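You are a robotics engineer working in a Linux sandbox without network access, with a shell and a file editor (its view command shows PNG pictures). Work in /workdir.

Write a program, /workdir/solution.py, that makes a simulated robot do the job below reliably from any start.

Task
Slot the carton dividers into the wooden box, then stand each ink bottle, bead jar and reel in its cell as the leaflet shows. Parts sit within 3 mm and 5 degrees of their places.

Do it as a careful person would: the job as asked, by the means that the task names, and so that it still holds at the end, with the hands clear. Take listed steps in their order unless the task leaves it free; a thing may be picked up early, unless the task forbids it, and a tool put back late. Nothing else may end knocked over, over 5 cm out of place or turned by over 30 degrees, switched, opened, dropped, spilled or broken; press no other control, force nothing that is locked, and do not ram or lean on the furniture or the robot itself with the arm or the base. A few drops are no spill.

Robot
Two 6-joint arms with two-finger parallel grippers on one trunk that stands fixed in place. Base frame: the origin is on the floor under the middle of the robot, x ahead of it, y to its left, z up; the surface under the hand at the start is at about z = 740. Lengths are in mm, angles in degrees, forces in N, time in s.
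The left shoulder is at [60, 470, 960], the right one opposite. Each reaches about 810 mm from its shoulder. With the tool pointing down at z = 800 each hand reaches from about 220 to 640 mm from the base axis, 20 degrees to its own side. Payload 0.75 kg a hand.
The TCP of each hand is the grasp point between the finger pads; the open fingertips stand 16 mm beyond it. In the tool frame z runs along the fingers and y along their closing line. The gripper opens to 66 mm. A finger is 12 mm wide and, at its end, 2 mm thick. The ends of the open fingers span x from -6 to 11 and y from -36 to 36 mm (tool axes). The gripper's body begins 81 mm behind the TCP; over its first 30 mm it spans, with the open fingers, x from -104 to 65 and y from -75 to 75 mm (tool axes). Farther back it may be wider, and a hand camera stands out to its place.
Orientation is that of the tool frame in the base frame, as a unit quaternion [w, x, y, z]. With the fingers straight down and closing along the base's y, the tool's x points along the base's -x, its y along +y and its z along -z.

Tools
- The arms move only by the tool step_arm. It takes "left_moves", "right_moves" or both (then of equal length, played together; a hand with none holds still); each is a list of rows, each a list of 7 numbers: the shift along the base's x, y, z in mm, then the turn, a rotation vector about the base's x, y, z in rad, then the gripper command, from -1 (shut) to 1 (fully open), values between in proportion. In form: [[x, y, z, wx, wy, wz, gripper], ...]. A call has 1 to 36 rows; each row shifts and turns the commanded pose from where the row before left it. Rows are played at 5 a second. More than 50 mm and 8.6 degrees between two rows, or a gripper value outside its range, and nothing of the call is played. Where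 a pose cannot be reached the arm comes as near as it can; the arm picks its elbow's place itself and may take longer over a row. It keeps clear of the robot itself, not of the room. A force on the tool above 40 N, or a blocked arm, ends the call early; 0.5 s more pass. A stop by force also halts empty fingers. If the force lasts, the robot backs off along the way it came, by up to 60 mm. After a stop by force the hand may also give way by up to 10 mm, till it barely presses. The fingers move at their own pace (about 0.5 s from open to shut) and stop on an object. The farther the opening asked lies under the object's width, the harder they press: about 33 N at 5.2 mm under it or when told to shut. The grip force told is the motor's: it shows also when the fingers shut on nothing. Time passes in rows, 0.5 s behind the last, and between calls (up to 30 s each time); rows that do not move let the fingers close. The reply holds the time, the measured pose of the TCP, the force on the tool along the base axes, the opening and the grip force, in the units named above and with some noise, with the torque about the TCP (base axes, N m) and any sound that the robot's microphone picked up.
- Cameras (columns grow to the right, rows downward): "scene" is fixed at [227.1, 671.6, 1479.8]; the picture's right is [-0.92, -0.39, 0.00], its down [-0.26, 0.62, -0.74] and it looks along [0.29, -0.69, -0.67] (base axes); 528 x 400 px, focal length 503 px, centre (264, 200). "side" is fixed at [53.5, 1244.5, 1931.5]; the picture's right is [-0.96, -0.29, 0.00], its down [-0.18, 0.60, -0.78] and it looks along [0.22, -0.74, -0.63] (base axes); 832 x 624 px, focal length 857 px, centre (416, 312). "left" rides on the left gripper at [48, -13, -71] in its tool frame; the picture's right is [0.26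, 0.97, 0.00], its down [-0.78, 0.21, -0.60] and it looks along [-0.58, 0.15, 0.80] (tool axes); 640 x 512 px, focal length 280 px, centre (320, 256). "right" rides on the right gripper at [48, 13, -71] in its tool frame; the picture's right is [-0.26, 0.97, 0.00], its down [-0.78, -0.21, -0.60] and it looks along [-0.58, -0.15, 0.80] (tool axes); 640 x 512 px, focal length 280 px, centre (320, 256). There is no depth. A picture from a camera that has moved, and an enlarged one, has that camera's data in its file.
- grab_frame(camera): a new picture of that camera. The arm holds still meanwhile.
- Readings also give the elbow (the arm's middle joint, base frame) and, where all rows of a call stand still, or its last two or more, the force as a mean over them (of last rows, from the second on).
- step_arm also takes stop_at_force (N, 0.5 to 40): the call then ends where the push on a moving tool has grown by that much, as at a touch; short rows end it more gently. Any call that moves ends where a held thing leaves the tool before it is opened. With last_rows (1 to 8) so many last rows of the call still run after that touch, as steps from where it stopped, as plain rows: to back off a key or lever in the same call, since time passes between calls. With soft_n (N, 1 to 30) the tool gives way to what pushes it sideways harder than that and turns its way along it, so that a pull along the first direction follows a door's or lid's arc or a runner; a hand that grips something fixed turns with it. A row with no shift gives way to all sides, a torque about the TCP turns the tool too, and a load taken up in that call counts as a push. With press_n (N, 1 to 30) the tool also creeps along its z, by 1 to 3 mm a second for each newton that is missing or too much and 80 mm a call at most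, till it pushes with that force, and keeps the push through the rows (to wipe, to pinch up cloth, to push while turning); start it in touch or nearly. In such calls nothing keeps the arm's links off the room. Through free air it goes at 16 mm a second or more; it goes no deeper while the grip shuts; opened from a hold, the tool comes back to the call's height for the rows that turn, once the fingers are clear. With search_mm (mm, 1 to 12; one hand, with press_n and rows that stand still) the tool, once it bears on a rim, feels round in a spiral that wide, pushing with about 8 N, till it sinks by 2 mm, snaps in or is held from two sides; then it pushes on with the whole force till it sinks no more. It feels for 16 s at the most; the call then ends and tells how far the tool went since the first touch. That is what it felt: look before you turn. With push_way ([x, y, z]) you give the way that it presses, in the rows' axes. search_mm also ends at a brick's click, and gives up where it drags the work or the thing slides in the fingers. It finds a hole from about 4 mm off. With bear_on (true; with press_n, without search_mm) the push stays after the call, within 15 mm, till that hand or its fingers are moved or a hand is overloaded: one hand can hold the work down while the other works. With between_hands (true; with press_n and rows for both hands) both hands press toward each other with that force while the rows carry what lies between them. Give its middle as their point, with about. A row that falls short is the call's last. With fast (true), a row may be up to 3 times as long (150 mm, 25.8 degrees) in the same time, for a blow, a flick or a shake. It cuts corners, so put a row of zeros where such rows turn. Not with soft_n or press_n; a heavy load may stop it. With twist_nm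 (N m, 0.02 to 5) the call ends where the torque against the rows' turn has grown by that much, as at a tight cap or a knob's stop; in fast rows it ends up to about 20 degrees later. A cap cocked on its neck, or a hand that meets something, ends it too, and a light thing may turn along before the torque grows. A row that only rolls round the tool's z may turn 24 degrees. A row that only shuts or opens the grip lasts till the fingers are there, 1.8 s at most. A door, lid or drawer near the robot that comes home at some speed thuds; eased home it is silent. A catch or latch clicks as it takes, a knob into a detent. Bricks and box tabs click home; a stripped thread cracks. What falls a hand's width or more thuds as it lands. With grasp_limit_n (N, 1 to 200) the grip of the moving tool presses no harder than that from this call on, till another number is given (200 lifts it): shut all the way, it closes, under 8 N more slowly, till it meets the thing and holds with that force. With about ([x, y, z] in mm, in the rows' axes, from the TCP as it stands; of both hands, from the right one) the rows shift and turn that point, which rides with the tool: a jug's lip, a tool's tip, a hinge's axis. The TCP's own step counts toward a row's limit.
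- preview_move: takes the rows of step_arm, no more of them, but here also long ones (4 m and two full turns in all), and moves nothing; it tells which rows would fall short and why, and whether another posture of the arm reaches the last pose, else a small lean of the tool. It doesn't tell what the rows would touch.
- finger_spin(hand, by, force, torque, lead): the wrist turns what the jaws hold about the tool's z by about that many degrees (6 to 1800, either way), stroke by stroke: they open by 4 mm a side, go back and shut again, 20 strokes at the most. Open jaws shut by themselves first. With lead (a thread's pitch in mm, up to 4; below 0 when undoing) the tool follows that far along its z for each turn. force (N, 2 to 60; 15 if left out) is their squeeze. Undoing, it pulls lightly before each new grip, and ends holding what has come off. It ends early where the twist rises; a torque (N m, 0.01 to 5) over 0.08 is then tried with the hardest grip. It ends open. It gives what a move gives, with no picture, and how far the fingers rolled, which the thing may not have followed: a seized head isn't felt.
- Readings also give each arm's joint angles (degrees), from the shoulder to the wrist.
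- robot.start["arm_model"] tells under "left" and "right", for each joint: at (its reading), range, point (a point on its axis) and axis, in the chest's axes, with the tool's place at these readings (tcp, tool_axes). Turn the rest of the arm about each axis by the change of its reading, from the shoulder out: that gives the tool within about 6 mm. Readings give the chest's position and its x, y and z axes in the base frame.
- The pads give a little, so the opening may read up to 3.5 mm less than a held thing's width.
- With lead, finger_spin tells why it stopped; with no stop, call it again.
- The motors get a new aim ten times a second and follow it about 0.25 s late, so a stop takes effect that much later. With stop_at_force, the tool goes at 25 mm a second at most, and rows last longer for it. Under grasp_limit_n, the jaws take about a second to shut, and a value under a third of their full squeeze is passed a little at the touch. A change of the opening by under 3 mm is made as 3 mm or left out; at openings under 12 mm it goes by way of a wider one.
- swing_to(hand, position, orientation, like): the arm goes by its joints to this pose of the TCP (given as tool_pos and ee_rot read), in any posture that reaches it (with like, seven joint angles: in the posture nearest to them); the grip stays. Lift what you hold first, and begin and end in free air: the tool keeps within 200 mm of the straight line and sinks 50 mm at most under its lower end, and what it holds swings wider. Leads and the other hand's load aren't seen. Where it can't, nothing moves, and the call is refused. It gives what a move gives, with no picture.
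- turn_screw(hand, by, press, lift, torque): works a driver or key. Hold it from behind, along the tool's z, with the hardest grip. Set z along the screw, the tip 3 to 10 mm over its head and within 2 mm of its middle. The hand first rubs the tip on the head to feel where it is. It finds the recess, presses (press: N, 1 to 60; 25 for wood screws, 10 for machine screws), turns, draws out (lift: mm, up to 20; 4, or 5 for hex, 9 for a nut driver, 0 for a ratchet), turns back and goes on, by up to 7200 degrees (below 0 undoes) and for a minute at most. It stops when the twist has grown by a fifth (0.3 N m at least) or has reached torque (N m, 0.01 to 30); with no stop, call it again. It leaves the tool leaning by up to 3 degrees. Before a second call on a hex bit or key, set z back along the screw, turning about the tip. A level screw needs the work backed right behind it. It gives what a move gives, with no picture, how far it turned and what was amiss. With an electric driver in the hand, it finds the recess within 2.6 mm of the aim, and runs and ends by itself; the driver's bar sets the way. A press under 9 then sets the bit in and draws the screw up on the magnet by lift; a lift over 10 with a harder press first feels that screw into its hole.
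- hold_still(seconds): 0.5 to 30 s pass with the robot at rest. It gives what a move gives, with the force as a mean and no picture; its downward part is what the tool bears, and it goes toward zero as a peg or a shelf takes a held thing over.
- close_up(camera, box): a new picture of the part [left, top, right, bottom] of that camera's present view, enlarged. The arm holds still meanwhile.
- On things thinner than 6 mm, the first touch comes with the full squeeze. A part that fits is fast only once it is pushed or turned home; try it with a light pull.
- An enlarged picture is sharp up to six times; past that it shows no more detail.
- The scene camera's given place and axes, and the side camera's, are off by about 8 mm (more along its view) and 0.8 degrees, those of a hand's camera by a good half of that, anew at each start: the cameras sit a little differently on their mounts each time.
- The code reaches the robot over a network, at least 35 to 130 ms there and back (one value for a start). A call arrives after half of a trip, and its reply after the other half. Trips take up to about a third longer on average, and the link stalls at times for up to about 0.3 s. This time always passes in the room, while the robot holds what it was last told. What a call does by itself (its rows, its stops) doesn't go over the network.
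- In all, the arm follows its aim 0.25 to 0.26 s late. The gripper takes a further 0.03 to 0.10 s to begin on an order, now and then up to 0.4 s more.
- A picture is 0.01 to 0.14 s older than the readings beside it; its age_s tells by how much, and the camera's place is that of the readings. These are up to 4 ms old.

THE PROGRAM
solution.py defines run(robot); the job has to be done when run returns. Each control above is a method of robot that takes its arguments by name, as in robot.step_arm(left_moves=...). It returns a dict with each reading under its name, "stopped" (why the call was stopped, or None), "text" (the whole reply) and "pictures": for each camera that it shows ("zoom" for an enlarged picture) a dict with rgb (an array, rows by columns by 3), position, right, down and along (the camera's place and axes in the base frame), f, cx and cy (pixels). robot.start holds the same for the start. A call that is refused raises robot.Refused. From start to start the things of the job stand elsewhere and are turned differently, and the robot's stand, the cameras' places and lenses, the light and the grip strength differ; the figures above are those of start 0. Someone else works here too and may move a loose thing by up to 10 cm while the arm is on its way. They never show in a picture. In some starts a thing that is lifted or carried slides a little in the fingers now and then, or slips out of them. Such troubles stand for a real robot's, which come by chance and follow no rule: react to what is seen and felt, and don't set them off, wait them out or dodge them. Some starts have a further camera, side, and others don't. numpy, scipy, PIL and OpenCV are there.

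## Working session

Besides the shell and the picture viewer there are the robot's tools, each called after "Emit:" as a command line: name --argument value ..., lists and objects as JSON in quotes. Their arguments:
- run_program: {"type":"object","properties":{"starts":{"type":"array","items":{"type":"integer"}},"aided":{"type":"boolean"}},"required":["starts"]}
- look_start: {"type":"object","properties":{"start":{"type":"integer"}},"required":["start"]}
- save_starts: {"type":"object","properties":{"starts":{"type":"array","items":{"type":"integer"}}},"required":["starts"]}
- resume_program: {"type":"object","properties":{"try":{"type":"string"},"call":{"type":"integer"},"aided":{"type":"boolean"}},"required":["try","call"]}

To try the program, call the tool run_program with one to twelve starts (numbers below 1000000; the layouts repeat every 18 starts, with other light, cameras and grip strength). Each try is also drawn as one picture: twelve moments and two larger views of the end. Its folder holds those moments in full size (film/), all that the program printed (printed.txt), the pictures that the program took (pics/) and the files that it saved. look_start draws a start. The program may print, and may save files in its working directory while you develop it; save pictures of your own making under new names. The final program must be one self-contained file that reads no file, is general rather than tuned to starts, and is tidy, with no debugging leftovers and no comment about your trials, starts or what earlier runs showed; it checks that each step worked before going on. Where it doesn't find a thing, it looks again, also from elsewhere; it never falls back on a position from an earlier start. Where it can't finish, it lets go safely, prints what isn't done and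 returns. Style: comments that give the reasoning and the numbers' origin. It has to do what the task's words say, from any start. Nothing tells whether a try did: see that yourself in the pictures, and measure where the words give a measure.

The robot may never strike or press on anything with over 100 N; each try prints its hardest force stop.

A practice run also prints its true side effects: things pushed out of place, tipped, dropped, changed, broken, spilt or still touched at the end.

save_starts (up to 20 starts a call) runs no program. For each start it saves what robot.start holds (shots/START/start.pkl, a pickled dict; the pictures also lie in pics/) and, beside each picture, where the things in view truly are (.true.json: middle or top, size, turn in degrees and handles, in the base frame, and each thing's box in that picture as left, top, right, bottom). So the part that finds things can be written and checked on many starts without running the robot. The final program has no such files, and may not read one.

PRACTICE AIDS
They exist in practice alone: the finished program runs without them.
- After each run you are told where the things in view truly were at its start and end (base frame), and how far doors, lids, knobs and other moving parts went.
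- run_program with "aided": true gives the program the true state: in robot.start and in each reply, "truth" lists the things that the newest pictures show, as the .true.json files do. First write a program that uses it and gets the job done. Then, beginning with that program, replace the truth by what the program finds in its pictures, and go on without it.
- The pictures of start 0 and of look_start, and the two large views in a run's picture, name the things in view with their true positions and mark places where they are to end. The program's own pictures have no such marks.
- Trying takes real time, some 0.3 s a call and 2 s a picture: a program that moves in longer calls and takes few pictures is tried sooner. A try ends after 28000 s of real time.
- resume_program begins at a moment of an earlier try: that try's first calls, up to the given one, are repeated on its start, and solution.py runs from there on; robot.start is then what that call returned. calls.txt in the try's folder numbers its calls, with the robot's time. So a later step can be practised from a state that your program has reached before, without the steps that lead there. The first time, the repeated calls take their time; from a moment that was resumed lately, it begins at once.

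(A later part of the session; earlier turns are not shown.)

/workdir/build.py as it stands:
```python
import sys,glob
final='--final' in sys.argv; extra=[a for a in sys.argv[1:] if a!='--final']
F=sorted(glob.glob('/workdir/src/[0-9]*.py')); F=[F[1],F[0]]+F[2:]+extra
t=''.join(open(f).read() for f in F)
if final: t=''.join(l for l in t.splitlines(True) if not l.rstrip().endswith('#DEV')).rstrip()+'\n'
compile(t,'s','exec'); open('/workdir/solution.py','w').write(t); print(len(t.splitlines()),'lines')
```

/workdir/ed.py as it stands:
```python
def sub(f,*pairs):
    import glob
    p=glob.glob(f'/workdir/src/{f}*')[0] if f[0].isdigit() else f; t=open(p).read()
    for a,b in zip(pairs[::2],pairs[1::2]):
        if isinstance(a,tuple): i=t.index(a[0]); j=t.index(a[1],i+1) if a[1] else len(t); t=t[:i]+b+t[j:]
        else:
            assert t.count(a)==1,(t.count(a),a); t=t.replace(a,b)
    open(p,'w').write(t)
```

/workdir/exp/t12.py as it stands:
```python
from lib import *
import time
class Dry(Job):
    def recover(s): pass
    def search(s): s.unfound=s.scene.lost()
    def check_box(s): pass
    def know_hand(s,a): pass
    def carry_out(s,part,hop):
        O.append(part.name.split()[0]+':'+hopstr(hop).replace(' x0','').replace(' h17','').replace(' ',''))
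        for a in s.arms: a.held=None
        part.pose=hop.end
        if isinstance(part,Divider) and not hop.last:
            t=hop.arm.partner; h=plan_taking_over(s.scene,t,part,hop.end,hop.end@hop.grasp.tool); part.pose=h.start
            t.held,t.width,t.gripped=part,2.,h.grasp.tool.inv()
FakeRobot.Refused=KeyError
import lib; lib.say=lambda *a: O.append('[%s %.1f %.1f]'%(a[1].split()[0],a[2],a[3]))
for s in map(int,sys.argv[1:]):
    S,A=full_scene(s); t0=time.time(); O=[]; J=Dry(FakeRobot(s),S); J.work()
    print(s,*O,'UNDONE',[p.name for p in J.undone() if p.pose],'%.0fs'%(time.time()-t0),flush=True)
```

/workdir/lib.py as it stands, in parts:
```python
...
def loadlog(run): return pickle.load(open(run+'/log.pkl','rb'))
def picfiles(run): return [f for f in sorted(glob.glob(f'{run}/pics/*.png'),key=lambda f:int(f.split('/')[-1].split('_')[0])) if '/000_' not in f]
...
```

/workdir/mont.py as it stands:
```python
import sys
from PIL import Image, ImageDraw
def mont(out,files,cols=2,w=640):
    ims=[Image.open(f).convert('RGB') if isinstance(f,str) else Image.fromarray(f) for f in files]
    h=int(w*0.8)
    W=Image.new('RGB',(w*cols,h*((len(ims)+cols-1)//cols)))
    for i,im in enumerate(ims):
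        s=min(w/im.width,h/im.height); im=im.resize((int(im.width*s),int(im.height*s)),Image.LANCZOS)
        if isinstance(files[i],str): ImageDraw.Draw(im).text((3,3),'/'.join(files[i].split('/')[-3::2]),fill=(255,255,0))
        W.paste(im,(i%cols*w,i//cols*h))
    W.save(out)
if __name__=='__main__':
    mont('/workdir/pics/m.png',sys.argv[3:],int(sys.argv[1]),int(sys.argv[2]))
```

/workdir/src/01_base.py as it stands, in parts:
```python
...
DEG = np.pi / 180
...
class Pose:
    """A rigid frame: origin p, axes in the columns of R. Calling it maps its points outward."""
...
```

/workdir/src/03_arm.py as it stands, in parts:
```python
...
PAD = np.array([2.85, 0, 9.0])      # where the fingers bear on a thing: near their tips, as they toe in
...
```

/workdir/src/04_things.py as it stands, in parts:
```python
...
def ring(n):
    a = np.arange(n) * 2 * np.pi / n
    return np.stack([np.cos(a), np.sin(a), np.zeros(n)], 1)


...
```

```bash
cd /workdir && ./py - <<'E'
from ed import sub
sub('04','self.colour, self.kind, self.drums = colour, kind, self.DRUMS[kind]','self.kind, self.drums = kind, self.DRUMS[kind]',
'        self.hull = self.skin = np.concatenate([ring(12)','        self.colour = colour\n        self.hull = self.skin = np.concatenate([ring(12)')
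E
sed -i 's/^        O.append(part.name/        if isinstance(part,Item): O.append(part.name/' exp/t12.py
(./py exp/t12.py 0 1 2 3 4 5 6 7 8 > /tmp/a 2>&1 & ./py exp/t12.py 9 10 11 12 13 14 15 16 17 > /tmp/b 2>&1; wait); cat /tmp/a /tmp/b
```

```text
0 [red 7.3 11.1] yellow:L36fh50>(0.5) green:R32fh50>(0.3) red:R46h54>(7.3) blue:R24fh50>(0.1) teal:L40fh36>(1.5) purple:R32fh36>(1.2) pink:R40h43>(2.9) orange:L40h43>(5.6) brown:R24fh41>(0.1) grey:R20h41>(0.3) white:R32h41>(1.2) UNDONE [] 8s
1 [red 7.4 7.4] [pink 6.7 6.7] [brown inf 11.6] brown:L48h41>464,194(11.8) yellow:L28fh50>(0.2) green:R40fh50>(0.9) red:R36fh50>314,4(7.4) red:L20fh50>(0.1) blue:R130h26>419,-110L(23.0) blue:R60h25>444,-125(9.6) blue:R32fh50>(0.3) teal:L40h43>(2.7) purple:R32fh36>(0.5) pink:R0h36>314,4(6.7) pink:L16fh36>(0.0) orange:R24fh36>(0.3) brown:L12fh41>(0.0) grey:R28fh41>(0.2) white:R40h48>(5.5) black:R16h41>(0.1) UNDONE [] 13s
2 [red 7.0 7.0] [brown inf 13.3] brown:L52h48>464,244(13.3) yellow:R44fh26>434,-75(8.6) yellow:L28fh50>(0.2) green:R60h25>434,-75(9.8) green:L28fh50>(0.2) red:R36fh50>434,-75(7.0) red:L28fh50>(0.2) blue:R40fh50>(1.0) teal:L48fh36>(4.4) purple:L32h36>(2.6) pink:R0h36>314,4(6.7) pink:L8fh36>(0.0) orange:L24h36>(0.8) brown:L0h41>(0.0) grey:R36fh41>(0.4) white:L46h48>(4.7) black:R24fh41>(0.2) UNDONE [] 14s
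3 yellow:R44fh26>434,-185(9.3) yellow:R40fh50>(0.8) green:R44fh26>434,-185(8.8) green:R32fh50>(0.3) red:R46h54>(4.0) blue:R24fh50>(0.1) teal:R40fh36>(1.2) purple:R24fh36>(0.3) pink:R44fh26>314,4(10.5) pink:L20h36>(0.2) orange:L40h43>(5.7) brown:R24fh41>(0.1) grey:R16h41>(0.1) white:R40h48>(4.4) black:R12h41>(0.1) UNDONE [] 10s
4 yellow:L36fh50>(0.5) green:R120h26>434,-136L(23.1) green:R60h25>434,-165(10.7) green:R32fh50>(0.3) red:R46h54>(4.3) blue:R24fh50>(0.1) teal:L43h43>(4.3) purple:R24fh36>(0.3) pink:R40h43>(2.9) orange:R32h36>(1.4) brown:R24fh41>(0.1) grey:R16h41>(0.1) white:R32h41>(1.2) black:R12h41>(0.1) UNDONE [] 13s
5 yellow:R32fh50>(0.3) green:R32fh50>(0.3) red:R40h50>(1.1) blue:R16fh50>(0.0) teal:L40fh36>(1.9) purple:R20fh36>(0.1) pink:R32h36>(1.3) orange:R8fh36>(0.0) brown:R24fh41>(0.1) grey:R12h41>(0.1) white:R40h48>(3.9) UNDONE [] 6s
6 [brown 8.4 13.7] yellow:L36fh50>(0.5) grey:R20fh41>444,-175(6.3) green:R130h26>534,-344L(25.3) green:R60h25>534,-315(11.7) green:R32fh50>(0.3) red:R46h54>(5.1) blue:R24fh50>(0.1) teal:R32fh36>(0.4) purple:R24fh36>(0.3) pink:R40h43>(2.9) orange:R20fh36>(0.1) brown:L52fh41>(8.4) grey:R16h41>(0.1) white:R32h41>(1.2) black:R12h41>(0.1) UNDONE [] 13s
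7 [teal 12.8 12.5] [white 9.5 10.9] yellow:L36fh50>(0.5) green:R32fh50>(0.3) red:R46h54>(4.0) blue:R24fh50>(0.1) teal:R49h43>(12.8) purple:R24fh36>(0.3) pink:R40h43>(2.9) orange:R20fh36>(0.1) brown:R36fh41>(0.7) grey:R16h41>(0.1) white:R46h48>(9.5) UNDONE [] 14s
8 [brown 9.5 10.7] yellow:L36fh50>(0.5) green:R32fh50>(0.3) red:R46h54>(4.0) blue:R24fh50>(0.1) teal:R36h36>(2.1) purple:R24fh36>(0.3) pink:R40h43>(2.9) orange:R20fh36>(0.1) brown:R46h48>(9.5) grey:R16h41>(0.1) white:R32h41>(1.2) UNDONE [] 11s
9 [purple 6.5 9.5] yellow:L36fh50>(0.5) green:R32fh50>(0.3) red:R46h54>(4.0) blue:R24fh50>(0.1) teal:R32fh36>(0.4) purple:R46h43>(6.5) pink:R40h43>(2.9) orange:L40h43>(5.3) brown:R24fh41>(0.1) grey:R16h41>(0.1) white:R40h48>(4.0) UNDONE [] 15s
10 [red 7.6 7.6] [teal 7.7 10.0] [purple inf 12.7] purple:L49h43>464,244(12.7) yellow:L20fh50>(0.1) green:R48fh50>(3.4) red:R40fh50>444,-75(7.6) red:L32fh50>(0.3) blue:R40fh50>(1.0) teal:R46h43>(7.7) purple:L16h36>(0.2) pink:L40fh36>(2.8) orange:L24h36>(0.8) brown:R40fh41>(1.8) grey:R36fh41>(0.4) white:L40fh41>(2.8) UNDONE [] 11s
11 yellow:R32fh50>(0.3) green:R120fh26>449,-260L(25.4) green:R44fh26>434,-235(8.6) green:R24fh50>(0.1) red:R40h50>(1.2) blue:R16fh50>(0.0) teal:R20fh36>(0.1) purple:R28fh36>(1.1) pink:R32h36>(1.3) orange:R8fh36>(0.0) brown:R12fh41>(0.0) grey:R12h41>(0.1) white:R20h41>(0.7) black:R12fh41>(0.1) UNDONE [] 9s
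12 yellow:L36fh50>(0.5) green:R32fh50>(0.3) red:R46h54>(4.1) blue:R32fh50>(0.3) teal:L43h43>(4.1) purple:R24fh36>(0.3) pink:R40h43>(2.9) orange:R20fh36>(0.1) brown:R24fh41>(0.1) grey:R16h41>(0.1) white:R32h41>(1.2) UNDONE [] 5s
13 [teal 9.6 12.7] [white 7.2 6.8] yellow:L20fh50>(0.1) green:R48fh50>(3.5) red:L44fh50>(2.5) blue:R40fh50>(1.0) teal:R49h43>(9.6) purple:R40fh36>(1.5) pink:R44fh26>434,-55(10.1) pink:L24fh36>(0.2) orange:L32h36>(1.3) brown:L40fh41>(1.4) grey:R44fh26>444,-75(8.8) grey:L32fh41>(0.4) white:R32fh41>314,4(7.2) white:L12fh41>(0.1) black:R44fh26>444,-75(8.6) black:R24fh41>(0.2) UNDONE [] 10s
14 [red 6.8 6.8] [teal inf 14.7] teal:L52h43>464,194(14.7) yellow:L28fh50>(0.2) green:R40fh50>(0.9) red:R16fh50>314,4(6.8) red:L20fh50>(0.1) blue:R32fh50>(0.3) teal:L16fh36>(0.1) purple:R32fh36>(0.5) pink:L44fh36>(3.3) orange:L40h43>(3.0) brown:R36fh41>(0.9) grey:R130h26>467,-208L(19.7) grey:R36fh26>444,-125(8.3) grey:R28fh41>(0.2) white:R40h48>(3.0) black:R44fh26>444,-125(10.3) black:R16h41>(0.1) UNDONE [] 12s
15 yellow:L36fh50>(0.5) green:R32fh50>(0.3) red:R46h54>(4.0) blue:R24fh50>(0.1) teal:R32fh36>(0.7) purple:R24fh36>(0.3) pink:R40h43>(2.9) orange:R20fh36>(0.1) brown:R40h41>(1.8) grey:R20h41>(0.2) white:R32h41>(1.2) UNDONE [] 5s
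16 yellow:R24fh50>(0.1) green:R16fh50>(0.0) red:R32fh50>(0.3) blue:R12fh50>(0.0) teal:R24fh36>(0.2) purple:R8fh36>(0.0) pink:R24h36>(0.6) orange:R32fh36>(1.2) brown:L40fh41>(1.8) grey:R12fh41>(0.1) white:R12h41>(0.1) black:R16fh41>(0.1) UNDONE [] 4s
17 [teal 6.9 11.0] yellow:L36fh50>(0.5) green:R32fh50>(0.3) red:R46h54>(4.4) blue:R24fh50>(0.1) teal:R43h43>(6.9) purple:R24fh36>(0.3) pink:R40h43>(2.9) orange:R24fh36>(0.2) brown:R24fh41>(0.1) grey:R120fh26>467,-188L(19.7) grey:R36fh26>444,-175(8.3) grey:R16h41>(0.1) white:R32h41>(1.2) black:R12h41>(0.1) UNDONE [] 16s
```

```bash
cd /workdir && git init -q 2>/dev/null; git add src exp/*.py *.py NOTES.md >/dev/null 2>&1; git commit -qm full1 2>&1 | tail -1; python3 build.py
```

```text
bash: line 81: git: command not found
2106 lines
```

Emit:
run_program --starts '[0,1,16,2]'

```text
start 0: the program ran to its end; ended at 4021 s after 3176 calls; force stops 50, the hardest at 65 N; side effects: none; picture: runs/011_start0/film.png
truly, at the start (base frame, mm): long divider middle [565.0, 245.0, 760.0], turned -90.0 degrees; long divider middle [605.0, 245.0, 760.0], turned -90.0 degrees; short divider middle [445.0, 245.0, 760.0], turned -90.0 degrees; short divider middle [485.0, 245.0, 760.0], turned -90.0 degrees; short divider middle [525.0, 245.0, 760.0], turned -90.0 degrees; red ink bottle middle [661.0, -35.0, 778.0], turned 47.0 degrees; yellow ink bottle middle [328.0, -10.0, 769.0], turned 44.0 degrees; green ink bottle middle [623.0, -328.0, 778.0], turned 136.0 degrees; blue ink bottle middle [507.0, -339.0, 778.0], turned 79.0 degrees; pink bead jar middle [408.0, -285.0, 772.0], turned 169.0 degrees; teal bead jar middle [681.0, 141.0, 772.0], turned -166.0 degrees; purple bead jar middle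 [651.0, -133.0, 772.0], turned 159.0 degrees; orange bead jar middle [635.0, 84.0, 772.0], turned 15.0 degrees; white thread reel middle [648.0, -197.0, 775.0], turned 157.0 degrees; brown thread reel middle [532.0, -235.0, 775.0], turned 127.0 degrees; grey thread reel middle [685.0, -364.0, 775.0], turned -20.0 degrees
truly, at the end (base frame, mm): long divider middle [565.0, -26.0, 765.0], turned -111.0 degrees; long divider middle [607.0, -42.0, 765.0], turned -111.0 degrees; short divider middle [603.0, 8.0, 765.0], turned -21.0 degrees; short divider middle [586.0, -34.0, 765.0], turned 159.0 degrees; short divider middle [570.0, -76.0, 765.0], turned 158.0 degrees; red ink bottle middle [655.0, 11.0, 783.0], turned 15.0 degrees; yellow ink bottle middle [639.0, -28.0, 783.0], turned -114.0 degrees; green ink bottle middle [620.0, -71.0, 783.0], turned 124.0 degrees; blue ink bottle middle [603.0, -112.0, 783.0], turned -28.0 degrees; pink bead jar middle [611.0, 24.0, 777.0], turned 123.0 degrees; teal bead jar middle [681.0, 141.0, 772.0], turned -166.0 degrees; purple bead jar middle [579.0, -55.0, 777.0], turned 132.0 degrees; orange bead jar middle [673.0, 90.0, 766.0], turned 88.0 degrees; white thread reel middle [569.0, 45.0, 780.0], turned 126.0 degrees; brown thread reel middle [435.0, 54.0, 765.0], turned 168.0 degrees; grey thread reel middle [537.0, -39.0, 780.0], turned -18.0 degrees
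                                                                                                                                                                                                                                                                                                                                                                                                                                                                                                                                                                                                                                                                                                                                                                                                                                                                                                                                                                                                                                                                                                                                                                                                                                                                                                                                                                                                                                                                                                                                                                                                                                                                                                                                                                                                                                                                                                                                                                                                                                                                                                                                                                                                                                                                                                                                                                                                                                                                                                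                                         
Not in place: teal jar, pink jar, orange jar, brown reel.

start 1: the program ran to its end; ended at 2071 s after 1324 calls; force stops 6, the hardest at 46 N; side effects: none; picture: runs/011_start1/film.png
truly, at the start (base frame, mm): long divider middle [565.0, 295.0, 760.0], turned -90.0 degrees; long divider middle [605.0, 295.0, 760.0], turned -90.0 degrees; short divider middle [445.0, 295.0, 760.0], turned -90.0 degrees; short divider middle [485.0, 295.0, 760.0], turned -90.0 degrees; short divider middle [525.0, 295.0, 760.0], turned -90.0 degrees; red ink bottle middle [650.0, -119.0, 778.0], turned -6.0 degrees; yellow ink bottle middle [317.0, 88.0, 769.0], turned 128.0 degrees; green ink bottle middle [684.0, -220.0, 778.0], turned 99.0 degrees; blue ink bottle middle [747.0, -275.0, 756.0], turned 89.0 degrees; pink bead jar middle [428.0, -206.0, 772.0], turned 17.0 degrees; teal bead jar middle [636.0, 75.0, 772.0], turned 101.0 degrees; purple bead jar middle [524.0, -183.0, 772.0], turned 24.0 degrees; orange bead jar middle [580.0, -125.0, 772.0], turned -90.0 degrees; white thread reel middle [637.0, -33.0, 775.0], turned -70.0 degrees; brown thread reel middle [656.0, 25.0, 775.0], turned -101.0 degrees; grey thread reel middle [522.0, -281.0, 775.0], turned 74.0 degrees
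truly, at the end (base frame, mm): long divider middle [536.0, 29.0, 765.0], turned -84.0 degrees; long divider middle [580.0, 34.0, 765.0], turned -84.0 degrees; short divider middle [553.0, 76.0, 765.0], turned 6.0 degrees; short divider middle [558.0, 31.0, 765.0], turned 6.0 degrees; short divider middle [563.0, -14.0, 765.0], turned 6.0 degrees; red ink bottle middle [596.0, 103.0, 783.0], turned -85.0 degrees; yellow ink bottle middle [601.0, 58.0, 783.0], turned 116.0 degrees; green ink bottle middle [605.0, 13.0, 783.0], turned 110.0 degrees; blue ink bottle middle [609.0, -30.0, 783.0], turned -158.0 degrees; pink bead jar middle [549.0, 98.0, 777.0], turned -30.0 degrees; teal bead jar middle [556.0, 53.0, 777.0], turned 155.0 degrees; purple bead jar middle [562.0, 14.0, 777.0], turned 3.0 degrees; orange bead jar middle [564.0, -31.0, 777.0], turned -77.0 degrees; white thread reel middle [726.0, -169.0, 756.0], turned 5.0 degrees; brown thread reel middle [511.0, 49.0, 780.0], turned -11.0 degrees; grey thread reel middle [523.0, 13.0, 783.0], turned 47.0 degrees
                                                                                                                                                                                                                                                                                                                                                                                                                                                                                                                                                                                                                                                                                                                                                                                                                                                                                                                                                                                                                                                                                                                                                                                                                                                                                                                                                          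                                                                                                                                                                                                                                                                                                                                                                                                                                                                                                                                                                                                                                                                                                                                                                                                                                                                                                                                                                                                                                                                                                                                                               
Not in place: blue bottle, purple jar, orange jar, grey reel, white reel.

start 16: the program ran to its end; ended at 973 s after 698 calls; force stops 0; side effects: none; picture: runs/011_start16/film.png
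truly, at the start (base frame, mm): long divider middle [565.0, 145.0, 760.0], turned -90.0 degrees; long divider middle [605.0, 145.0, 760.0], turned -90.0 degrees; short divider middle [445.0, 145.0, 760.0], turned -90.0 degrees; short divider middle [485.0, 145.0, 760.0], turned -90.0 degrees; short divider middle [525.0, 145.0, 760.0], turned -90.0 degrees; red ink bottle middle [604.0, -256.0, 778.0], turned 52.0 degrees; yellow ink bottle middle [399.0, -220.0, 778.0], turned 73.0 degrees; green ink bottle middle [599.0, -458.0, 778.0], turned -173.0 degrees; blue ink bottle middle [526.0, -439.0, 778.0], turned -170.0 degrees; pink bead jar middle [429.0, -311.0, 772.0], turned 64.0 degrees; teal bead jar middle [665.0, -242.0, 772.0], turned 36.0 degrees; purple bead jar middle [506.0, -262.0, 772.0], turned 162.0 degrees; orange bead jar middle [662.0, -162.0, 772.0], turned 33.0 degrees; white thread reel middle [509.0, -345.0, 775.0], turned 78.0 degrees; brown thread reel middle [599.0, 16.0, 775.0], turned -57.0 degrees; grey thread reel middle [655.0, -403.0, 775.0], turned -27.0 degrees
truly, at the end (base frame, mm): long divider middle [544.0, -116.0, 765.0], turned -90.0 degrees; long divider middle [499.0, -116.0, 765.0], turned -90.0 degrees; short divider middle [521.0, -71.0, 765.0], turned 180.0 degrees; short divider middle [521.0, -116.0, 765.0], turned 180.0 degrees; short divider middle [521.0, -161.0, 765.0], turned 180.0 degrees; red ink bottle middle [566.0, -50.0, 783.0], turned 15.0 degrees; yellow ink bottle middle [566.0, -95.0, 783.0], turned -13.0 degrees; green ink bottle middle [566.0, -138.0, 783.0], turned -178.0 degrees; blue ink bottle middle [565.0, -183.0, 783.0], turned 164.0 degrees; pink bead jar middle [521.0, -49.0,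 777.0], turned 27.0 degrees; teal bead jar middle [520.0, -94.0, 777.0], turned 88.0 degrees; purple bead jar middle [521.0, -138.0, 777.0], turned 113.0 degrees; orange bead jar middle [522.0, -183.0, 777.0], turned -70.0 degrees; white thread reel middle [476.0, -48.0, 780.0], turned 124.0 degrees; brown thread reel middle [476.0, -93.0, 780.0], turned -70.0 degrees; grey thread reel middle [476.0, -139.0, 780.0], turned 91.0 degrees
                                                                                                                                                                                                                                                                                                                                                                                                                                                                                                                                                                                                                                                                                                                                                                                                                                                                                                                                                                                                                                                                                                                                                                                                                                                                                                                                                                                                                                                                                                                                                                                                                                                                                                                                                                                                                                                                                                                                                                                                                                       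                                                                                                                                                                                                                                                                                                                                                                                                                                                                                                                                    
All parts are in place.

start 2: the program ran to its end; ended at 1095 s after 769 calls; force stops 0; side effects: none; picture: runs/011_start2/film.png
truly, at the start (base frame, mm): long divider middle [565.0, 345.0, 760.0], turned -90.0 degrees; long divider middle [605.0, 345.0, 760.0], turned -90.0 degrees; short divider middle [445.0, 345.0, 760.0], turned -90.0 degrees; short divider middle [485.0, 345.0, 760.0], turned -90.0 degrees; short divider middle [525.0, 345.0, 760.0], turned -90.0 degrees; red ink bottle middle [669.0, -140.0, 778.0], turned -46.0 degrees; yellow ink bottle middle [340.0, -92.0, 756.0], turned 87.0 degrees; green ink bottle middle [625.0, -333.0, 756.0], turned -180.0 degrees; blue ink bottle middle [610.0, -225.0, 778.0], turned -92.0 degrees; pink bead jar middle [466.0, -279.0, 772.0], turned 48.0 degrees; teal bead jar middle [500.0, -118.0, 772.0], turned -18.0 degrees; purple bead jar middle [631.0, 108.0, 772.0], turned 16.0 degrees; orange bead jar middle [631.0, 216.0, 772.0], turned -155.0 degrees; white thread reel middle [556.0, -61.0, 775.0], turned 87.0 degrees; brown thread reel middle [670.0, 34.0, 775.0], turned 131.0 degrees; grey thread reel middle [539.0, -262.0, 775.0], turned 33.0 degrees
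truly, at the end (base frame, mm): long divider middle [545.0, 86.0, 765.0], turned -90.0 degrees; long divider middle [500.0, 86.0, 765.0], turned -90.0 degrees; short divider middle [522.0, 132.0, 765.0], turned 0.0 degrees; short divider middle [523.0, 87.0, 765.0], turned 0.0 degrees; short divider middle [523.0, 41.0, 765.0], turned 0.0 degrees; red ink bottle middle [568.0, 155.0, 783.0], turned -21.0 degrees; yellow ink bottle middle [567.0, 108.0, 783.0], turned -22.0 degrees; green ink bottle middle [569.0, 63.0, 783.0], turned -134.0 degrees; blue ink bottle middle [568.0, 19.0, 783.0], turned -127.0 degrees; pink bead jar middle [521.0, 153.0, 777.0], turned 29.0 degrees; teal bead jar middle [523.0, 108.0, 777.0], turned 55.0 degrees; purple bead jar middle [523.0, 64.0, 777.0], turned -14.0 degrees; orange bead jar middle [523.0, 19.0, 777.0], turned 145.0 degrees; white thread reel middle [477.0, 154.0, 780.0], turned 171.0 degrees; brown thread reel middle [478.0, 109.0, 780.0], turned 173.0 degrees; grey thread reel middle [477.0, 64.0, 780.0], turned -2.0 degrees
                                                                                                                                                                                                                                                                                                                                                                                                                                                                                                                                                                                                                                                                                                                                                                                                                                                                                                                                                                                                                                                                                                                                                                                                                                                                                                                                                      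                                                                                                                                                                                                                                                                                                                                                                                                                                                                                                                                                                                                                                                                                                                                                                                                                                                                                                                                                                                                                                                                                                                                                                                                                     
All parts are in place.
```

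```bash
cd /workdir
cat > pr.sh <<'E'
cat $1/printed.txt | grep -v '^ *$' | sed 's/\([0-9]\.[0-9][0-9]\)[0-9]\{8,\}/\1/g; s/ \[["'"'"']stopped.*//' | cut -c1-190
E
chmod +x pr.sh; for s in 0 1; do ./pr.sh runs/011_start$s | grep -v "  refit\|  hold\|  ends\|at grasp\|  shut\|  down\|  placed" | head -62; echo; done
```

```text
4/2 p0 empty 0.0 24.6
10/8 p2 empty 0.0 25.1
46/38 p16 found; lost: []
46/38 p16 long divider L35 x-64 h17>(4.0)
110/69 p31   seat 0.93 142 [[-91.5 0.14 0.41] [91.5 0.08 0.43]]
110/69 p31 long divider L25f x-63 h17>(1.8)
151/107 p47   seat 0.91 130 [[-91.5 0.29 0.09] [91.5 0.23 0.01]]
151/107 p47 short divider L45f x0 h17>425,0(4.4)
204/144 p58 short divider R19f x-40 h17>(0.0)
238/173 p73   seat 0.93 102 [[-69.0 0.26 0.1] [69.0 0.23 0.28]]
238/173 p73 short divider L45f x0 h17>425,0(4.9)
294/210 p84 short divider R20f x-41 h18>(0.5)
324/237 p99   seat 0.99 102 [[-69.0 0.09 0.08] [69.0 0.01 0.36]]
324/237 p99 short divider L30 x0 h17>(1.0)
368/275 p116   seat 0.88 102 [[-69.0 -0.26 0.52] [69.0 -0.27 0.41]]
368/275 p116 behind? red bottle 6.98 11.02
368/275 p116 behind? orange jar 6.43 7.83
368/275 p116 yellow bottle L36f x0 h50>(0.7)
While bringing the yellow bottle: the left hand missed the yellow bottle.
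406/294 p120 found; lost: []
406/294 p120 yellow bottle L36f x0 h50>(0.7)
While bringing the yellow bottle: the left hand missed the yellow bottle.
438/314 p124 found; lost: []
438/314 p124 yellow bottle L36f x0 h50>(0.7)
While bringing the yellow bottle: the left hand missed the yellow bottle.
472/335 p128 found; lost: []
472/335 p128 yellow bottle L36f x0 h50>(0.7)
While bringing the yellow bottle: the left hand missed the yellow bottle.
508/357 p132 found; lost: []
508/357 p132 yellow bottle L36f x0 h50>(0.7)
While bringing the yellow bottle: the left hand missed the yellow bottle.
544/380 p136 found; lost: []
544/380 p136 yellow bottle L36f x0 h50>(0.7)
While bringing the yellow bottle: row 1 steps farther than a row can; nothing moved.
589/403 p138 green bottle R28f x0 h50>(0.3)
641/443 p151 red bottle R44f x0 h50>(6.0)
   !! [673.1, 459] stopped in row 6 (left hand): the arm was blocked; the commanded pose is now the measured one ['stops so far: 1', 'stopped in row 6 (left hand): the arm was blocked; the c
673/460 p154   regain [341.91 -17.66 -242.58 -30.67 36.02 59.88]
While bringing the red bottle: the left arm was stopped: stopped in row 6 (left hand): the arm was blocked; the commanded pose is now the measured one.
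673/460 p154 red bottle R44f x0 h49>(1.9)
While bringing the red bottle: row 1 steps farther than a row can; nothing moved.
676/462 p154 red bottle R44f x0 h49>(1.9)
712/492 p165 blue bottle R24f x0 h50>(0.1)
784/543 p179 teal jar L40f x0 h36>(1.9)
   !! [811.8, 564] stopped in row 1 (left hand): the arm was blocked; the commanded pose is now the measured one ['stops so far: 2', 'stopped in row 1 (left hand): the arm was blocked; the c
812/565 p181   regain [-42.18 671.19 -432.46 -108.0 73.91 -28.09]
While bringing the teal jar: row 1 steps farther than a row can; nothing moved.
812/566 p181 teal jar L40f x0 h36>(1.9)
   !! [816.1, 568] stopped in row 2 (left hand): the arm was blocked; the commanded pose is now the measured one ['stops so far: 3', 'stopped in row 2 (left hand): the arm was blocked; the c
816/569 p181   regain [162.34 -94.67 -98.47 -21.39 -32.91 95.31]
While bringing the teal jar: the left arm was stopped: stopped in row 2 (left hand): the arm was blocked; the commanded pose is now the measured one.
816/569 p181 teal jar L40f x0 h36>(1.9)
While bringing the teal jar: row 1 steps farther than a row can; nothing moved.
816/570 p181 teal jar L40f x0 h36>(1.9)
   !! [821.2, 572] stopped in row 4 (left hand): the arm was blocked; the commanded pose is now the measured one ['stops so far: 4', 'stopped in row 4 (left hand): the arm was blocked; the c
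821/573 p181   regain [150.29 -91.39 -75.44 -18.13 -53.46 93.95]
While bringing the teal jar: the left arm was stopped: stopped in row 4 (left hand): the arm was blocked; the commanded pose is now the measured one.
821/573 p181 teal jar L40f x0 h36>(1.9)
While bringing the teal jar: row 1 steps farther than a row can; nothing moved.
821/574 p181 teal jar L40f x0 h36>(1.9)
   !! [826.0, 576] stopped in row 3 (left hand): the arm was blocked; the commanded pose is now the measured one ['stops so far: 5', 'stopped in row 3 (left hand): the arm was blocked; the c
826/577 p181   regain [161.72 -75.37 -121.76 -8.61 -69.56 90.94]

4/2 p0 empty 0.0 20.2
11/8 p2 empty 0.0 19.1
50/38 p16 found; lost: []
50/38 p16 long divider L25f x-63 h17>(1.9)
112/71 p33   seat 0.89 208 [[-91.5 -0.25 -0.2] [91.5 -0.15 0.06]]
112/71 p33 long divider L25 x-22 h17>(1.4)
157/103 p48   seat 0.93 135 [[-91.5 -0.12 -0.14] [91.5 -0.18 -0.17]]
157/103 p48 short divider L35 x0 h17>(4.4)
202/137 p63   seat 1.0 104 [[-69.0 -0.05 -0.04] [69.0 -0.0 0.03]]
202/137 p63 short divider L30 x0 h17>(0.8)
243/170 p79   seat 0.99 102 [[-69.0 -0.32 0.21] [69.0 -0.32 0.12]]
243/170 p79 short divider L20f x0 h17>(0.1)
271/184 p83 short divider L20f x-1 h20>(0.0)
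293/208 p97   seat 1.0 86 [[-69.0 -0.33 0.42] [69.0 -0.41 0.46]]
293/208 p97 behind? red bottle 7.44 7.44
293/208 p97 behind? pink jar 6.71 6.71
293/208 p97 behind? brown reel inf 12.36
293/208 p97 brown reel L49 x0 h48>575,195(12.4)
326/226 p102 behind? white reel 6.42 9.65
326/226 p102 yellow bottle L28f x0 h50>(0.2)
358/249 p111 green bottle R40f x0 h50>(1.0)
402/279 p121 red bottle R36f x0 h50>305,-5(7.4)
While bringing the red bottle: the red bottle is not where it was.
444/302 p128 found; lost: []
444/302 p128 red bottle L60 x0 h25>455,195(12.9)
479/320 p133 red bottle L20f x0 h50>(0.1)
516/347 p143 blue bottle R130 x0 h26>409,-110L(22.7)
540/364 p146 blue bottle R130 x3 h23>409,-110L(17.1)
552/372 p149 blue bottle R60 x0 h25>435,-125(9.4)
587/393 p154 blue bottle R32f x0 h50>(0.3)
637/424 p164 teal jar L40 x0 h43>(2.9)
677/453 p174 purple jar R32f x0 h36>(0.5)
715/481 p184 pink jar R0 x0 h36>305,-5(6.7)
747/503 p189 pink jar L12f x0 h36>(0.0)
790/528 p199 orange jar R24 x0 h36>(0.3)
830/559 p209 brown reel L12f x0 h41>(0.0)
873/584 p219 grey reel R24f x0 h41>(0.2)
927/617 p229 white reel R40 x0 h48>(5.8)
While bringing the white reel: the white reel does not go into its cell.
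972/648 p239 white reel R40 x0 h49>(1.1)
While bringing the white reel: the white reel does not go into its cell.
995/672 p249 white reel R40 x0 h50>(1.1)
While bringing the white reel: the white reel does not go into its cell.
1029/697 p259 white reel R36 x0 h50>(3.0)
While bringing the white reel: the white reel does not go into its cell.
1071/722 p269 white reel R37 x0 h50>(2.7)
While bringing the white reel: the white reel does not go into its cell.
1119/746 p279 white reel R40 x0 h52>(0.9)
While bringing the white reel: the white reel does not go into its cell.
While emptying the right hand: row 1 steps farther than a row can; nothing moved.
1186/770 p287 black reel R16 x0 h41>(0.1)
While bringing the black reel: row 1 steps farther than a row can; nothing moved.
1204/787 p289 black reel R16 x0 h41>(0.1)
While bringing the black reel: row 1 steps farther than a row can; nothing moved.
1238/805 p291 black reel R16 x0 h41>(0.1)
   !! [1258.4, 815] stopped in row 10 (right hand): the arm was blocked (hand on something outside); the commanded pose is now the measured one ['the right wrist leant on something, up to 35
1258/816 p292   regain [-250.03 -34.67 -116.0 -17.25 -3.77 57.94]
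While bringing the black reel: the right arm was stopped: stopped in row 10 (right hand): the arm was blocked (hand on something outside); the commanded pose is now the measured one.
1258/816 p292 black reel R16 x0 h41>(0.1)
While bringing the black reel: row 1 steps farther than a row can; nothing moved.
1258/817 p292 black reel R16 x0 h41>(0.1)
   !! [1272.5, 823] stopped in row 4 (right hand): the arm was blocked (forearm on something outside); the commanded pose is now the measured one ['the right forearm leant on something, up t
```

```bash
cd /workdir && ./pr.sh runs/011_start0 | awk -F/ '($1>=368 && $1<440) || ($1>=544 && $1<595)'; echo; ./pr.sh runs/011_start1 | awk -F/ '($1>=927 && $1<996) || ($1>1140 && $1<1206)'
```

```text
368/275 p116   refit box True [0.3 0.06 -0.0] 0.98 344
368/275 p116   seat 0.88 102 [[-69.0 -0.26 0.52] [69.0 -0.27 0.41]]
368/275 p116 behind? red bottle 6.98 11.02
368/275 p116 behind? orange jar 6.43 7.83
368/275 p116 yellow bottle L36f x0 h50>(0.7)
383/278 p117   refit yellow bottle True [0.57 -0.1 -0.03] 0.75 57
386/281 p118   refit yellow bottle True [-0.02 0.31 0.05] 0.81 45
390/286 p118   at grasp [-2.38 3.26 -16.22 0.93 0.13 -0.21]
392/287 p118   shut 20.6 0.0 25.5
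406/294 p120 found; lost: []
406/294 p120 yellow bottle L36f x0 h50>(0.7)
415/297 p121   refit yellow bottle True [0.49 -0.27 -0.02] 0.72 57
419/301 p122   refit yellow bottle True [-0.15 0.43 -0.02] 0.70 59
423/306 p122   at grasp [0.49 -2.58 -18.8 0.11 -0.61 0.42]
425/307 p122   shut 20.6 0.0 25.6
438/314 p124 found; lost: []
438/314 p124 yellow bottle L36f x0 h50>(0.7)
544/380 p136 found; lost: []
544/380 p136 yellow bottle L36f x0 h50>(0.7)
548/383 p137   refit yellow bottle False [0.0 0.0 0.0] 0.0 0
577/395 p138   refit yellow bottle True [0.2 1.12 -0.03] 1.0 28
589/402 p138   at grasp [-143.65 -636.73 -535.46 152.62 -75.54 -2.54]
589/403 p138 green bottle R28f x0 h50>(0.3)
594/405 p139   refit green bottle True [0.02 0.15 -0.06] 0.82 50

927/617 p229 white reel R40 x0 h48>(5.8)
935/619 p230   refit white reel True [-0.04 0.02 0.04] 0.94 54
939/622 p231   refit white reel True [-0.01 0.06 0.05] 0.93 54
943/627 p231   at grasp [0.19 -0.93 -2.2 -0.53 -0.05 0.22]
945/628 p231   shut 32.0 30.7 26.3
955/637 p235   refit box True [0.0 0.0 0.0] 0.0 0
955/637 p235   hold white reel 1.01 1.01 [-0.13 -0.02 -0.7] [-0.03 -0.17 0.03] opening 30.4
957/640 p237   refit box True [0.0 0.0 0.0] 0.0 0
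957/640 p237   hold white reel 1.0 1.0 [-0.2 -0.05 -0.7] [-0.02 -0.22 0.02] opening 30.4
969/647 p239   refit box True [0.04 -0.46 0.0] 0.88 39
969/647 p239   hold white reel 0.92 0.92 [-0.31 -0.55 -0.46] [-0.09 -0.04 0.07] opening 30.4
972/648 p239 white reel R40 x0 h49>(1.1)
983/660 p245   refit box True [0.0 0.0 0.0] 0.0 0
983/660 p245   hold white reel 1.06 1.06 [0.05 -0.01 -0.43] [-0.1 -0.2 0.08] opening 30.4
986/664 p247   refit box True [0.0 0.0 0.0] 0.0 0
986/664 p247   hold white reel 1.01 1.01 [-0.63 -0.17 0.47] [-0.06 0.32 0.05] opening 30.4
995/672 p249   refit box True [0.0 0.0 0.0] 0.0 0
995/672 p249   hold white reel 0.91 0.91 [0.16 0.14 -0.15] [-0.01 -0.18 0.01] opening 30.4
995/672 p249 white reel R40 x0 h50>(1.1)
1156/761 p285   refit box True [0.19 0.29 -0.0] 1.0 25
1156/761 p285   hold white reel 0.81 0.81 [1.69 0.1 3.79] [-0.06 3.12 0.06] opening 30.4
1169/764 p286   hold white reel 0.91 0.91 [1.19 -0.01 3.81] [-0.08 3.17 0.07] opening 30.4
1170/766 p287   hold white reel 1.03 1.03 [1.09 -0.01 3.9] [-0.09 3.26 0.08] opening 30.4
1186/770 p287 black reel R16 x0 h41>(0.1)
1187/772 p288   refit black reel False [0.0 0.0 0.0] 0.0 0
1199/781 p289   refit black reel False [0.0 0.0 0.0] 0.0 0
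1204/786 p289   at grasp [-285.21 35.59 -134.9 -77.84 43.61 79.38]
1204/787 p289 black reel R16 x0 h41>(0.1)
```

```bash
cd /workdir && cat >> lib.py <<'E'
def plays(run,t0,t1):
    np.set_printoptions(precision=1,suppress=True,linewidth=220)
    for l in loadlog(run):
        if l['kind']=='play' and t0<l['t']<t1: print('%.0f'%l['t'],l['hand'][0],l['rows'],Pose(l['p'],l['R'])(PAD),'o',l['opening'],'F',l['force'].round(),'q',(l['q']/DEG).round(),'off',(l['q']-l['aim'])/DEG,'trim',l['trim'][:3]/DEG)
E
./py - <<'E'
from lib import *
plays('runs/011_start0',380,392); print(); plays('runs/011_start0',520,552); print();plays('runs/011_start1',955,970)
from mont import mont
F=picfiles('runs/011_start0'); G=picfiles('runs/011_start1')
mont('pics/m.png',[F[117],G[237],G[238],G[231]],2,700)
E
ls runs/011_start0/film; grep -n "!!" runs/011_start[01]/printed.txt | cut -c1-600 | sed -n '1p;52,53p'
```

```text
383 l 32 [308.8  -8.8 838. ] o 65.9 F [ 0. -2.  1.] q [-72.  40.  79.  40.  59.  83.] off [ 0.2  0.6  0.3 -0.4  0.3  0.1] trim [-0.1 -0.2  0.8]
385 l 3 [309.4 -10.  829.6] o 35.1 F [ 1. -1.  2.] q [-72.  41.  79.  41.  58.  82.] off [ 0.1  0.5  0.3 -0.2  0.3  0. ] trim [-0.   0.2  0.5]
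386 l 6 [311.2 -12.6 807.4] o 35.1 F [-1.  0. 10.] q [-72.  43.  79.  42.  55.  79.] off [-0.2 -0.9 -0.2 -0.9  0.8  1.1] trim [-0.1  0.2  0.4]
387 l 1 [311.3 -12.3 807. ] o 35.1 F [-1.  1. 10.] q [-72.  43.  79.  42.  55.  79.] off [ 0.  -1.7  0.5 -0.2  0.8  0.7] trim [-0.  -0.3  0.1]
388 l 1 [311.3 -12.3 806.9] o 35.1 F [-0.  0. 10.] q [-72.  43.  79.  42.  55.  79.] off [ 0.  -2.5  0.5  0.   1.   0.8] trim [ 0.  -1.1  0.1]
389 l 1 [311.3 -12.3 806.8] o 35.1 F [-1.  1. 11.] q [-72.  43.  79.  42.  55.  79.] off [ 0.  -3.3  0.5  0.2  1.3  1. ] trim [ 0.  -1.9  0.1]
390 l 1 [311.4 -12.3 806.8] o 35.1 F [ 0.  1. 11.] q [-72.  43.  79.  42.  55.  79.] off [ 0.  -4.1  0.6  0.5  1.5  1.1] trim [ 0.  -2.7  0.1]
390 l 1 [311.4 -12.3 806.7] o 35.1 F [-1.  1. 11.] q [-72.  43.  79.  42.  55.  79.] off [ 0.  -4.8  0.5  0.7  1.8  1.1] trim [ 0.  -3.5  0.1]
392 l 4 [313.  -11.9 807.7] o 0.0 F [ 1. -2. -2.] q [-72.  43.  79.  42.  55.  79.] off [ 0.1 -3.3  0.4  0.9  2.   1.1] trim [ 0.  -4.3  0.1]

520 l 5 [286.7  -6.8 838.5] o 35.1 F [-0. -2.  2.] q [-74.  38.  83.  41.  58.  79.] off [  0.  -18.1   0.7 -13.3  17.4  17.4] trim [  0.4 -16.8   0. ]
521 l 1 [286.7  -8.7 837.2] o 35.1 F [-0. -1.  2.] q [-74.  38.  83.  41.  57.  79.] off [  0.4 -18.3   1.  -14.1  17.2  18.1] trim [  0.4 -17.3   0.3]
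522 l 1 [286.7  -5.3 831.3] o 35.1 F [-0. -1.  2.] q [-74.  38.  84.  42.  57.  78.] off [  0.4 -18.8   1.8 -14.1  16.8  18. ] trim [  0.4 -18.1   0.4]
522 l 1 [287.6  -3.5 826.5] o 35.1 F [-2.  6.  2.] q [-74.  39.  83.  42.  57.  78.] off [  0.4 -18.9   2.9 -13.6  16.2  17.5] trim [  0.4 -18.6   0.7]
523 l 1 [288.9  -2.8 825.4] o 35.1 F [-2.  7.  1.] q [-74.  39.  83.  42.  58.  78.] off [  0.4 -18.8   3.1 -13.   16.3  16.9] trim [  0.4 -18.9   1.2]
524 l 5 [286.8  -2.7 811.1] o 35.1 F [ 0. -2.  5.] q [-74.  41.  84.  42.  56.  77.] off [  0.1 -21.7   4.1 -14.2  17.3  18.5] trim [  0.4 -19.    1.7]
525 l 1 [286.7  -2.7 810.1] o 35.1 F [ 0. -1.  7.] q [-74.  41.  84.  42.  56.  77.] off [  0.4 -21.7   2.9 -16.4  19.5  20.4] trim [  0.3 -19.5   2.5]
526 l 1 [286.7  -2.7 810.1] o 35.1 F [-0. -2.  7.] q [-74.  41.  84.  42.  56.  77.] off [  0.3 -22.5   2.9 -17.2  20.1  21.2] trim [  0.3 -20.3   2.5]
527 l 1 [286.7  -2.6 810. ] o 35.1 F [-0. -0.  5.] q [-74.  41.  84.  42.  56.  77.] off [  0.4 -23.3   2.9 -18.   20.9  22. ] trim [  0.3 -21.1   2.5]
528 l 1 [286.7  -2.6 810. ] o 35.1 F [ 1. -1.  6.] q [-74.  41.  84.  42.  56.  77.] off [  0.4 -24.1   2.9 -18.8  21.7  22.8] trim [  0.4 -21.9   2.5]
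528 l 1 [286.7  -2.6 810. ] o 35.1 F [ 0. -0.  6.] q [-74.  41.  84.  42.  56.  77.] off [  0.4 -24.9   2.9 -19.6  22.5  23.6] trim [  0.4 -22.7   2.5]
530 l 4 [287.4  -8.7 815.3] o 0.0 F [-1. -2. -3.] q [-74.  41.  83.  42.  56.  77.] off [  0.3 -22.5   1.6 -20.1  22.7  24.1] trim [  0.4 -23.5   2.5]
531 l 2 [289.7 -16.8 823.4] o 35.1 F [-0.  3. -2.] q [-74.  40.  81.  42.  56.  77.] off [  0.4 -22.5   1.4 -20.1  22.8  24.1] trim [  0.4 -23.5   2.5]
532 l 4 [303.  -33.2 863.8] o 35.1 F [-3.  7.  0.] q [-74.  41.  74.  41.  62.  80.] off [  0.2 -19.8  -3.9 -17.2  24.9  22.6] trim [  0.4 -23.5   2.5]
538 l 24 [ 469.9  387.8 1033.4] o 35.1 F [ 4. -1.  2.] q [-13.  17.  70.   4.  94. -12.] off [  5.1  -5.4 -31.5 -11.1  38.1  11.4] trim [  0.4 -22.7   2. ]
541 r 12 [276.5 -31.7 973.7] o 65.9 F [-4. -7. -2.] q [ 63.  27.  67.  -2.  80. -25.] off [ 0.1  0.2  1.2 -0.   0.1  0.6] trim [-0.  -0.1  0.3]
544 r 10 [263.9  -8.6 971.9] o 65.9 F [-3. -8. -1.] q [67. 31. 61. -6. 83. 44.] off [-0.3  0.4  1.3  0.2 -0.4 -0.4] trim [ 0.2 -0.1  0.3]
547 r 12 [ 368.1 -360.   970.7] o 65.9 F [4. 3. 2.] q [ 21.  -1. 107.  -4.  72.  -3.] off [ 0.1  1.3  0.5 -0.2 -0.1  0.6] trim [0.1 0.  0.4]
548 l 29 [ 565.1  394.  1049.2] o 35.1 F [-2.  0.  1.] q [-12.  49.  13.  13. 117. -13.] off [ 62.7 -11.5 -66.9 -44.6  79.  -72.1] trim [  0.9 -22.2   1.2]
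550 l 36 [ 567.1  394.1 1048.7] o 65.9 F [ 0. -0.  2.] q [-12.  49.  13.  13. 116. -13.] off [ 11.4   5.7 -56.   -4.4  55.5  82.7] trim [  1.7 -21.7   0.4]

957 r 25 [623.9 -10.4 910.1] o 30.4 F [-2. -2.  2.] q [40. 68. 13. -5. 56.  1.] off [-14.3   9.3 -34.1  -7.5  26.   11.7] trim [-0.6  0.7 -5.7]
958 r 3 [623.5 -10.7 909.3] o 30.4 F [-2. -0.  2.] q [40. 68. 13. -5. 56.  1.] off [-14.8   4.7 -15.8  -5.6   2.3   8.7] trim [-1.4  1.2 -6.2]
959 r 2 [614.9 -10.4 895.5] o 30.4 F [11. 10. -0.] q [41. 64. 23. -4. 52.  1.] off [-15.3   1.2  -6.1  -5.6  -2.7   9. ] trim [-2.2  2.  -7. ]
960 r 4 [597.  -24.8 886.6] o 30.4 F [ 9.  9. -2.] q [41. 51. 52. -4. 33.  2.] off [-15.8  -1.3  -1.6  -6.1  -4.6  10.3] trim [-2.7  1.5 -6.6]
962 r 3 [584.3 -20.8 866.8] o 30.4 F [ 8.  7. -2.] q [41. 48. 64. -1. 18. -0.] off [-16.6  -2.6   0.7  -4.9  -5.3  11.2] trim [-3.5  1.  -6.1]
969 r 34 [593.9   9.  851.1] o 30.4 F [-6. -6.  1.] q [42. 56. 52.  2. 21. -4.] off [-15.9  -5.6   4.9  -4.1  -8.   10.8] trim [-4.   0.2 -5.6]
00_0s.png
01_104s.png
02_212s.png
03_409s.png
04_782s.png
05_1075s.png
06_1323s.png
07_1803s.png
08_2459s.png
09_3025s.png
10_3537s.png
11_4021s.png
runs/011_start0/printed.txt:200:   !! [673.1, 459] stopped in row 6 (left hand): the arm was blocked; the commanded pose is now the measured one ['stops so far: 1', 'stopped in row 6 (left hand): the arm was blocked; the commanded pose is now the measured one']
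runs/011_start0/printed.txt:762:   !! [2742.8, 2010] stopped in row 3 (right hand): the arm was blocked (forearm on something outside); the commanded pose is now the measured one ['the right forearm leant on something, up to 50 N', 'hardest press of base, trunk or arm so far: 50 N', 'stops so far: 54, the hardest at 65 N', 'stopped in row 3 (right hand): the arm was blocked (forearm on something outside); the commanded pose is now the measured one']
runs/011_start0/printed.txt:766:   !! [2766.6, 2041] stopped in row 4 (right hand): the arm was blocked (forearm on something outside); the commanded pose is now the measured one ['the right forearm leant on something, up to 49 N', 'hardest press of base, trunk or arm so far: 50 N', 'stops so far: 55, the hardest at 65 N', 'stopped in row 4 (right hand): the arm was blocked (forearm on something outside); the commanded pose is now the measured one']
```

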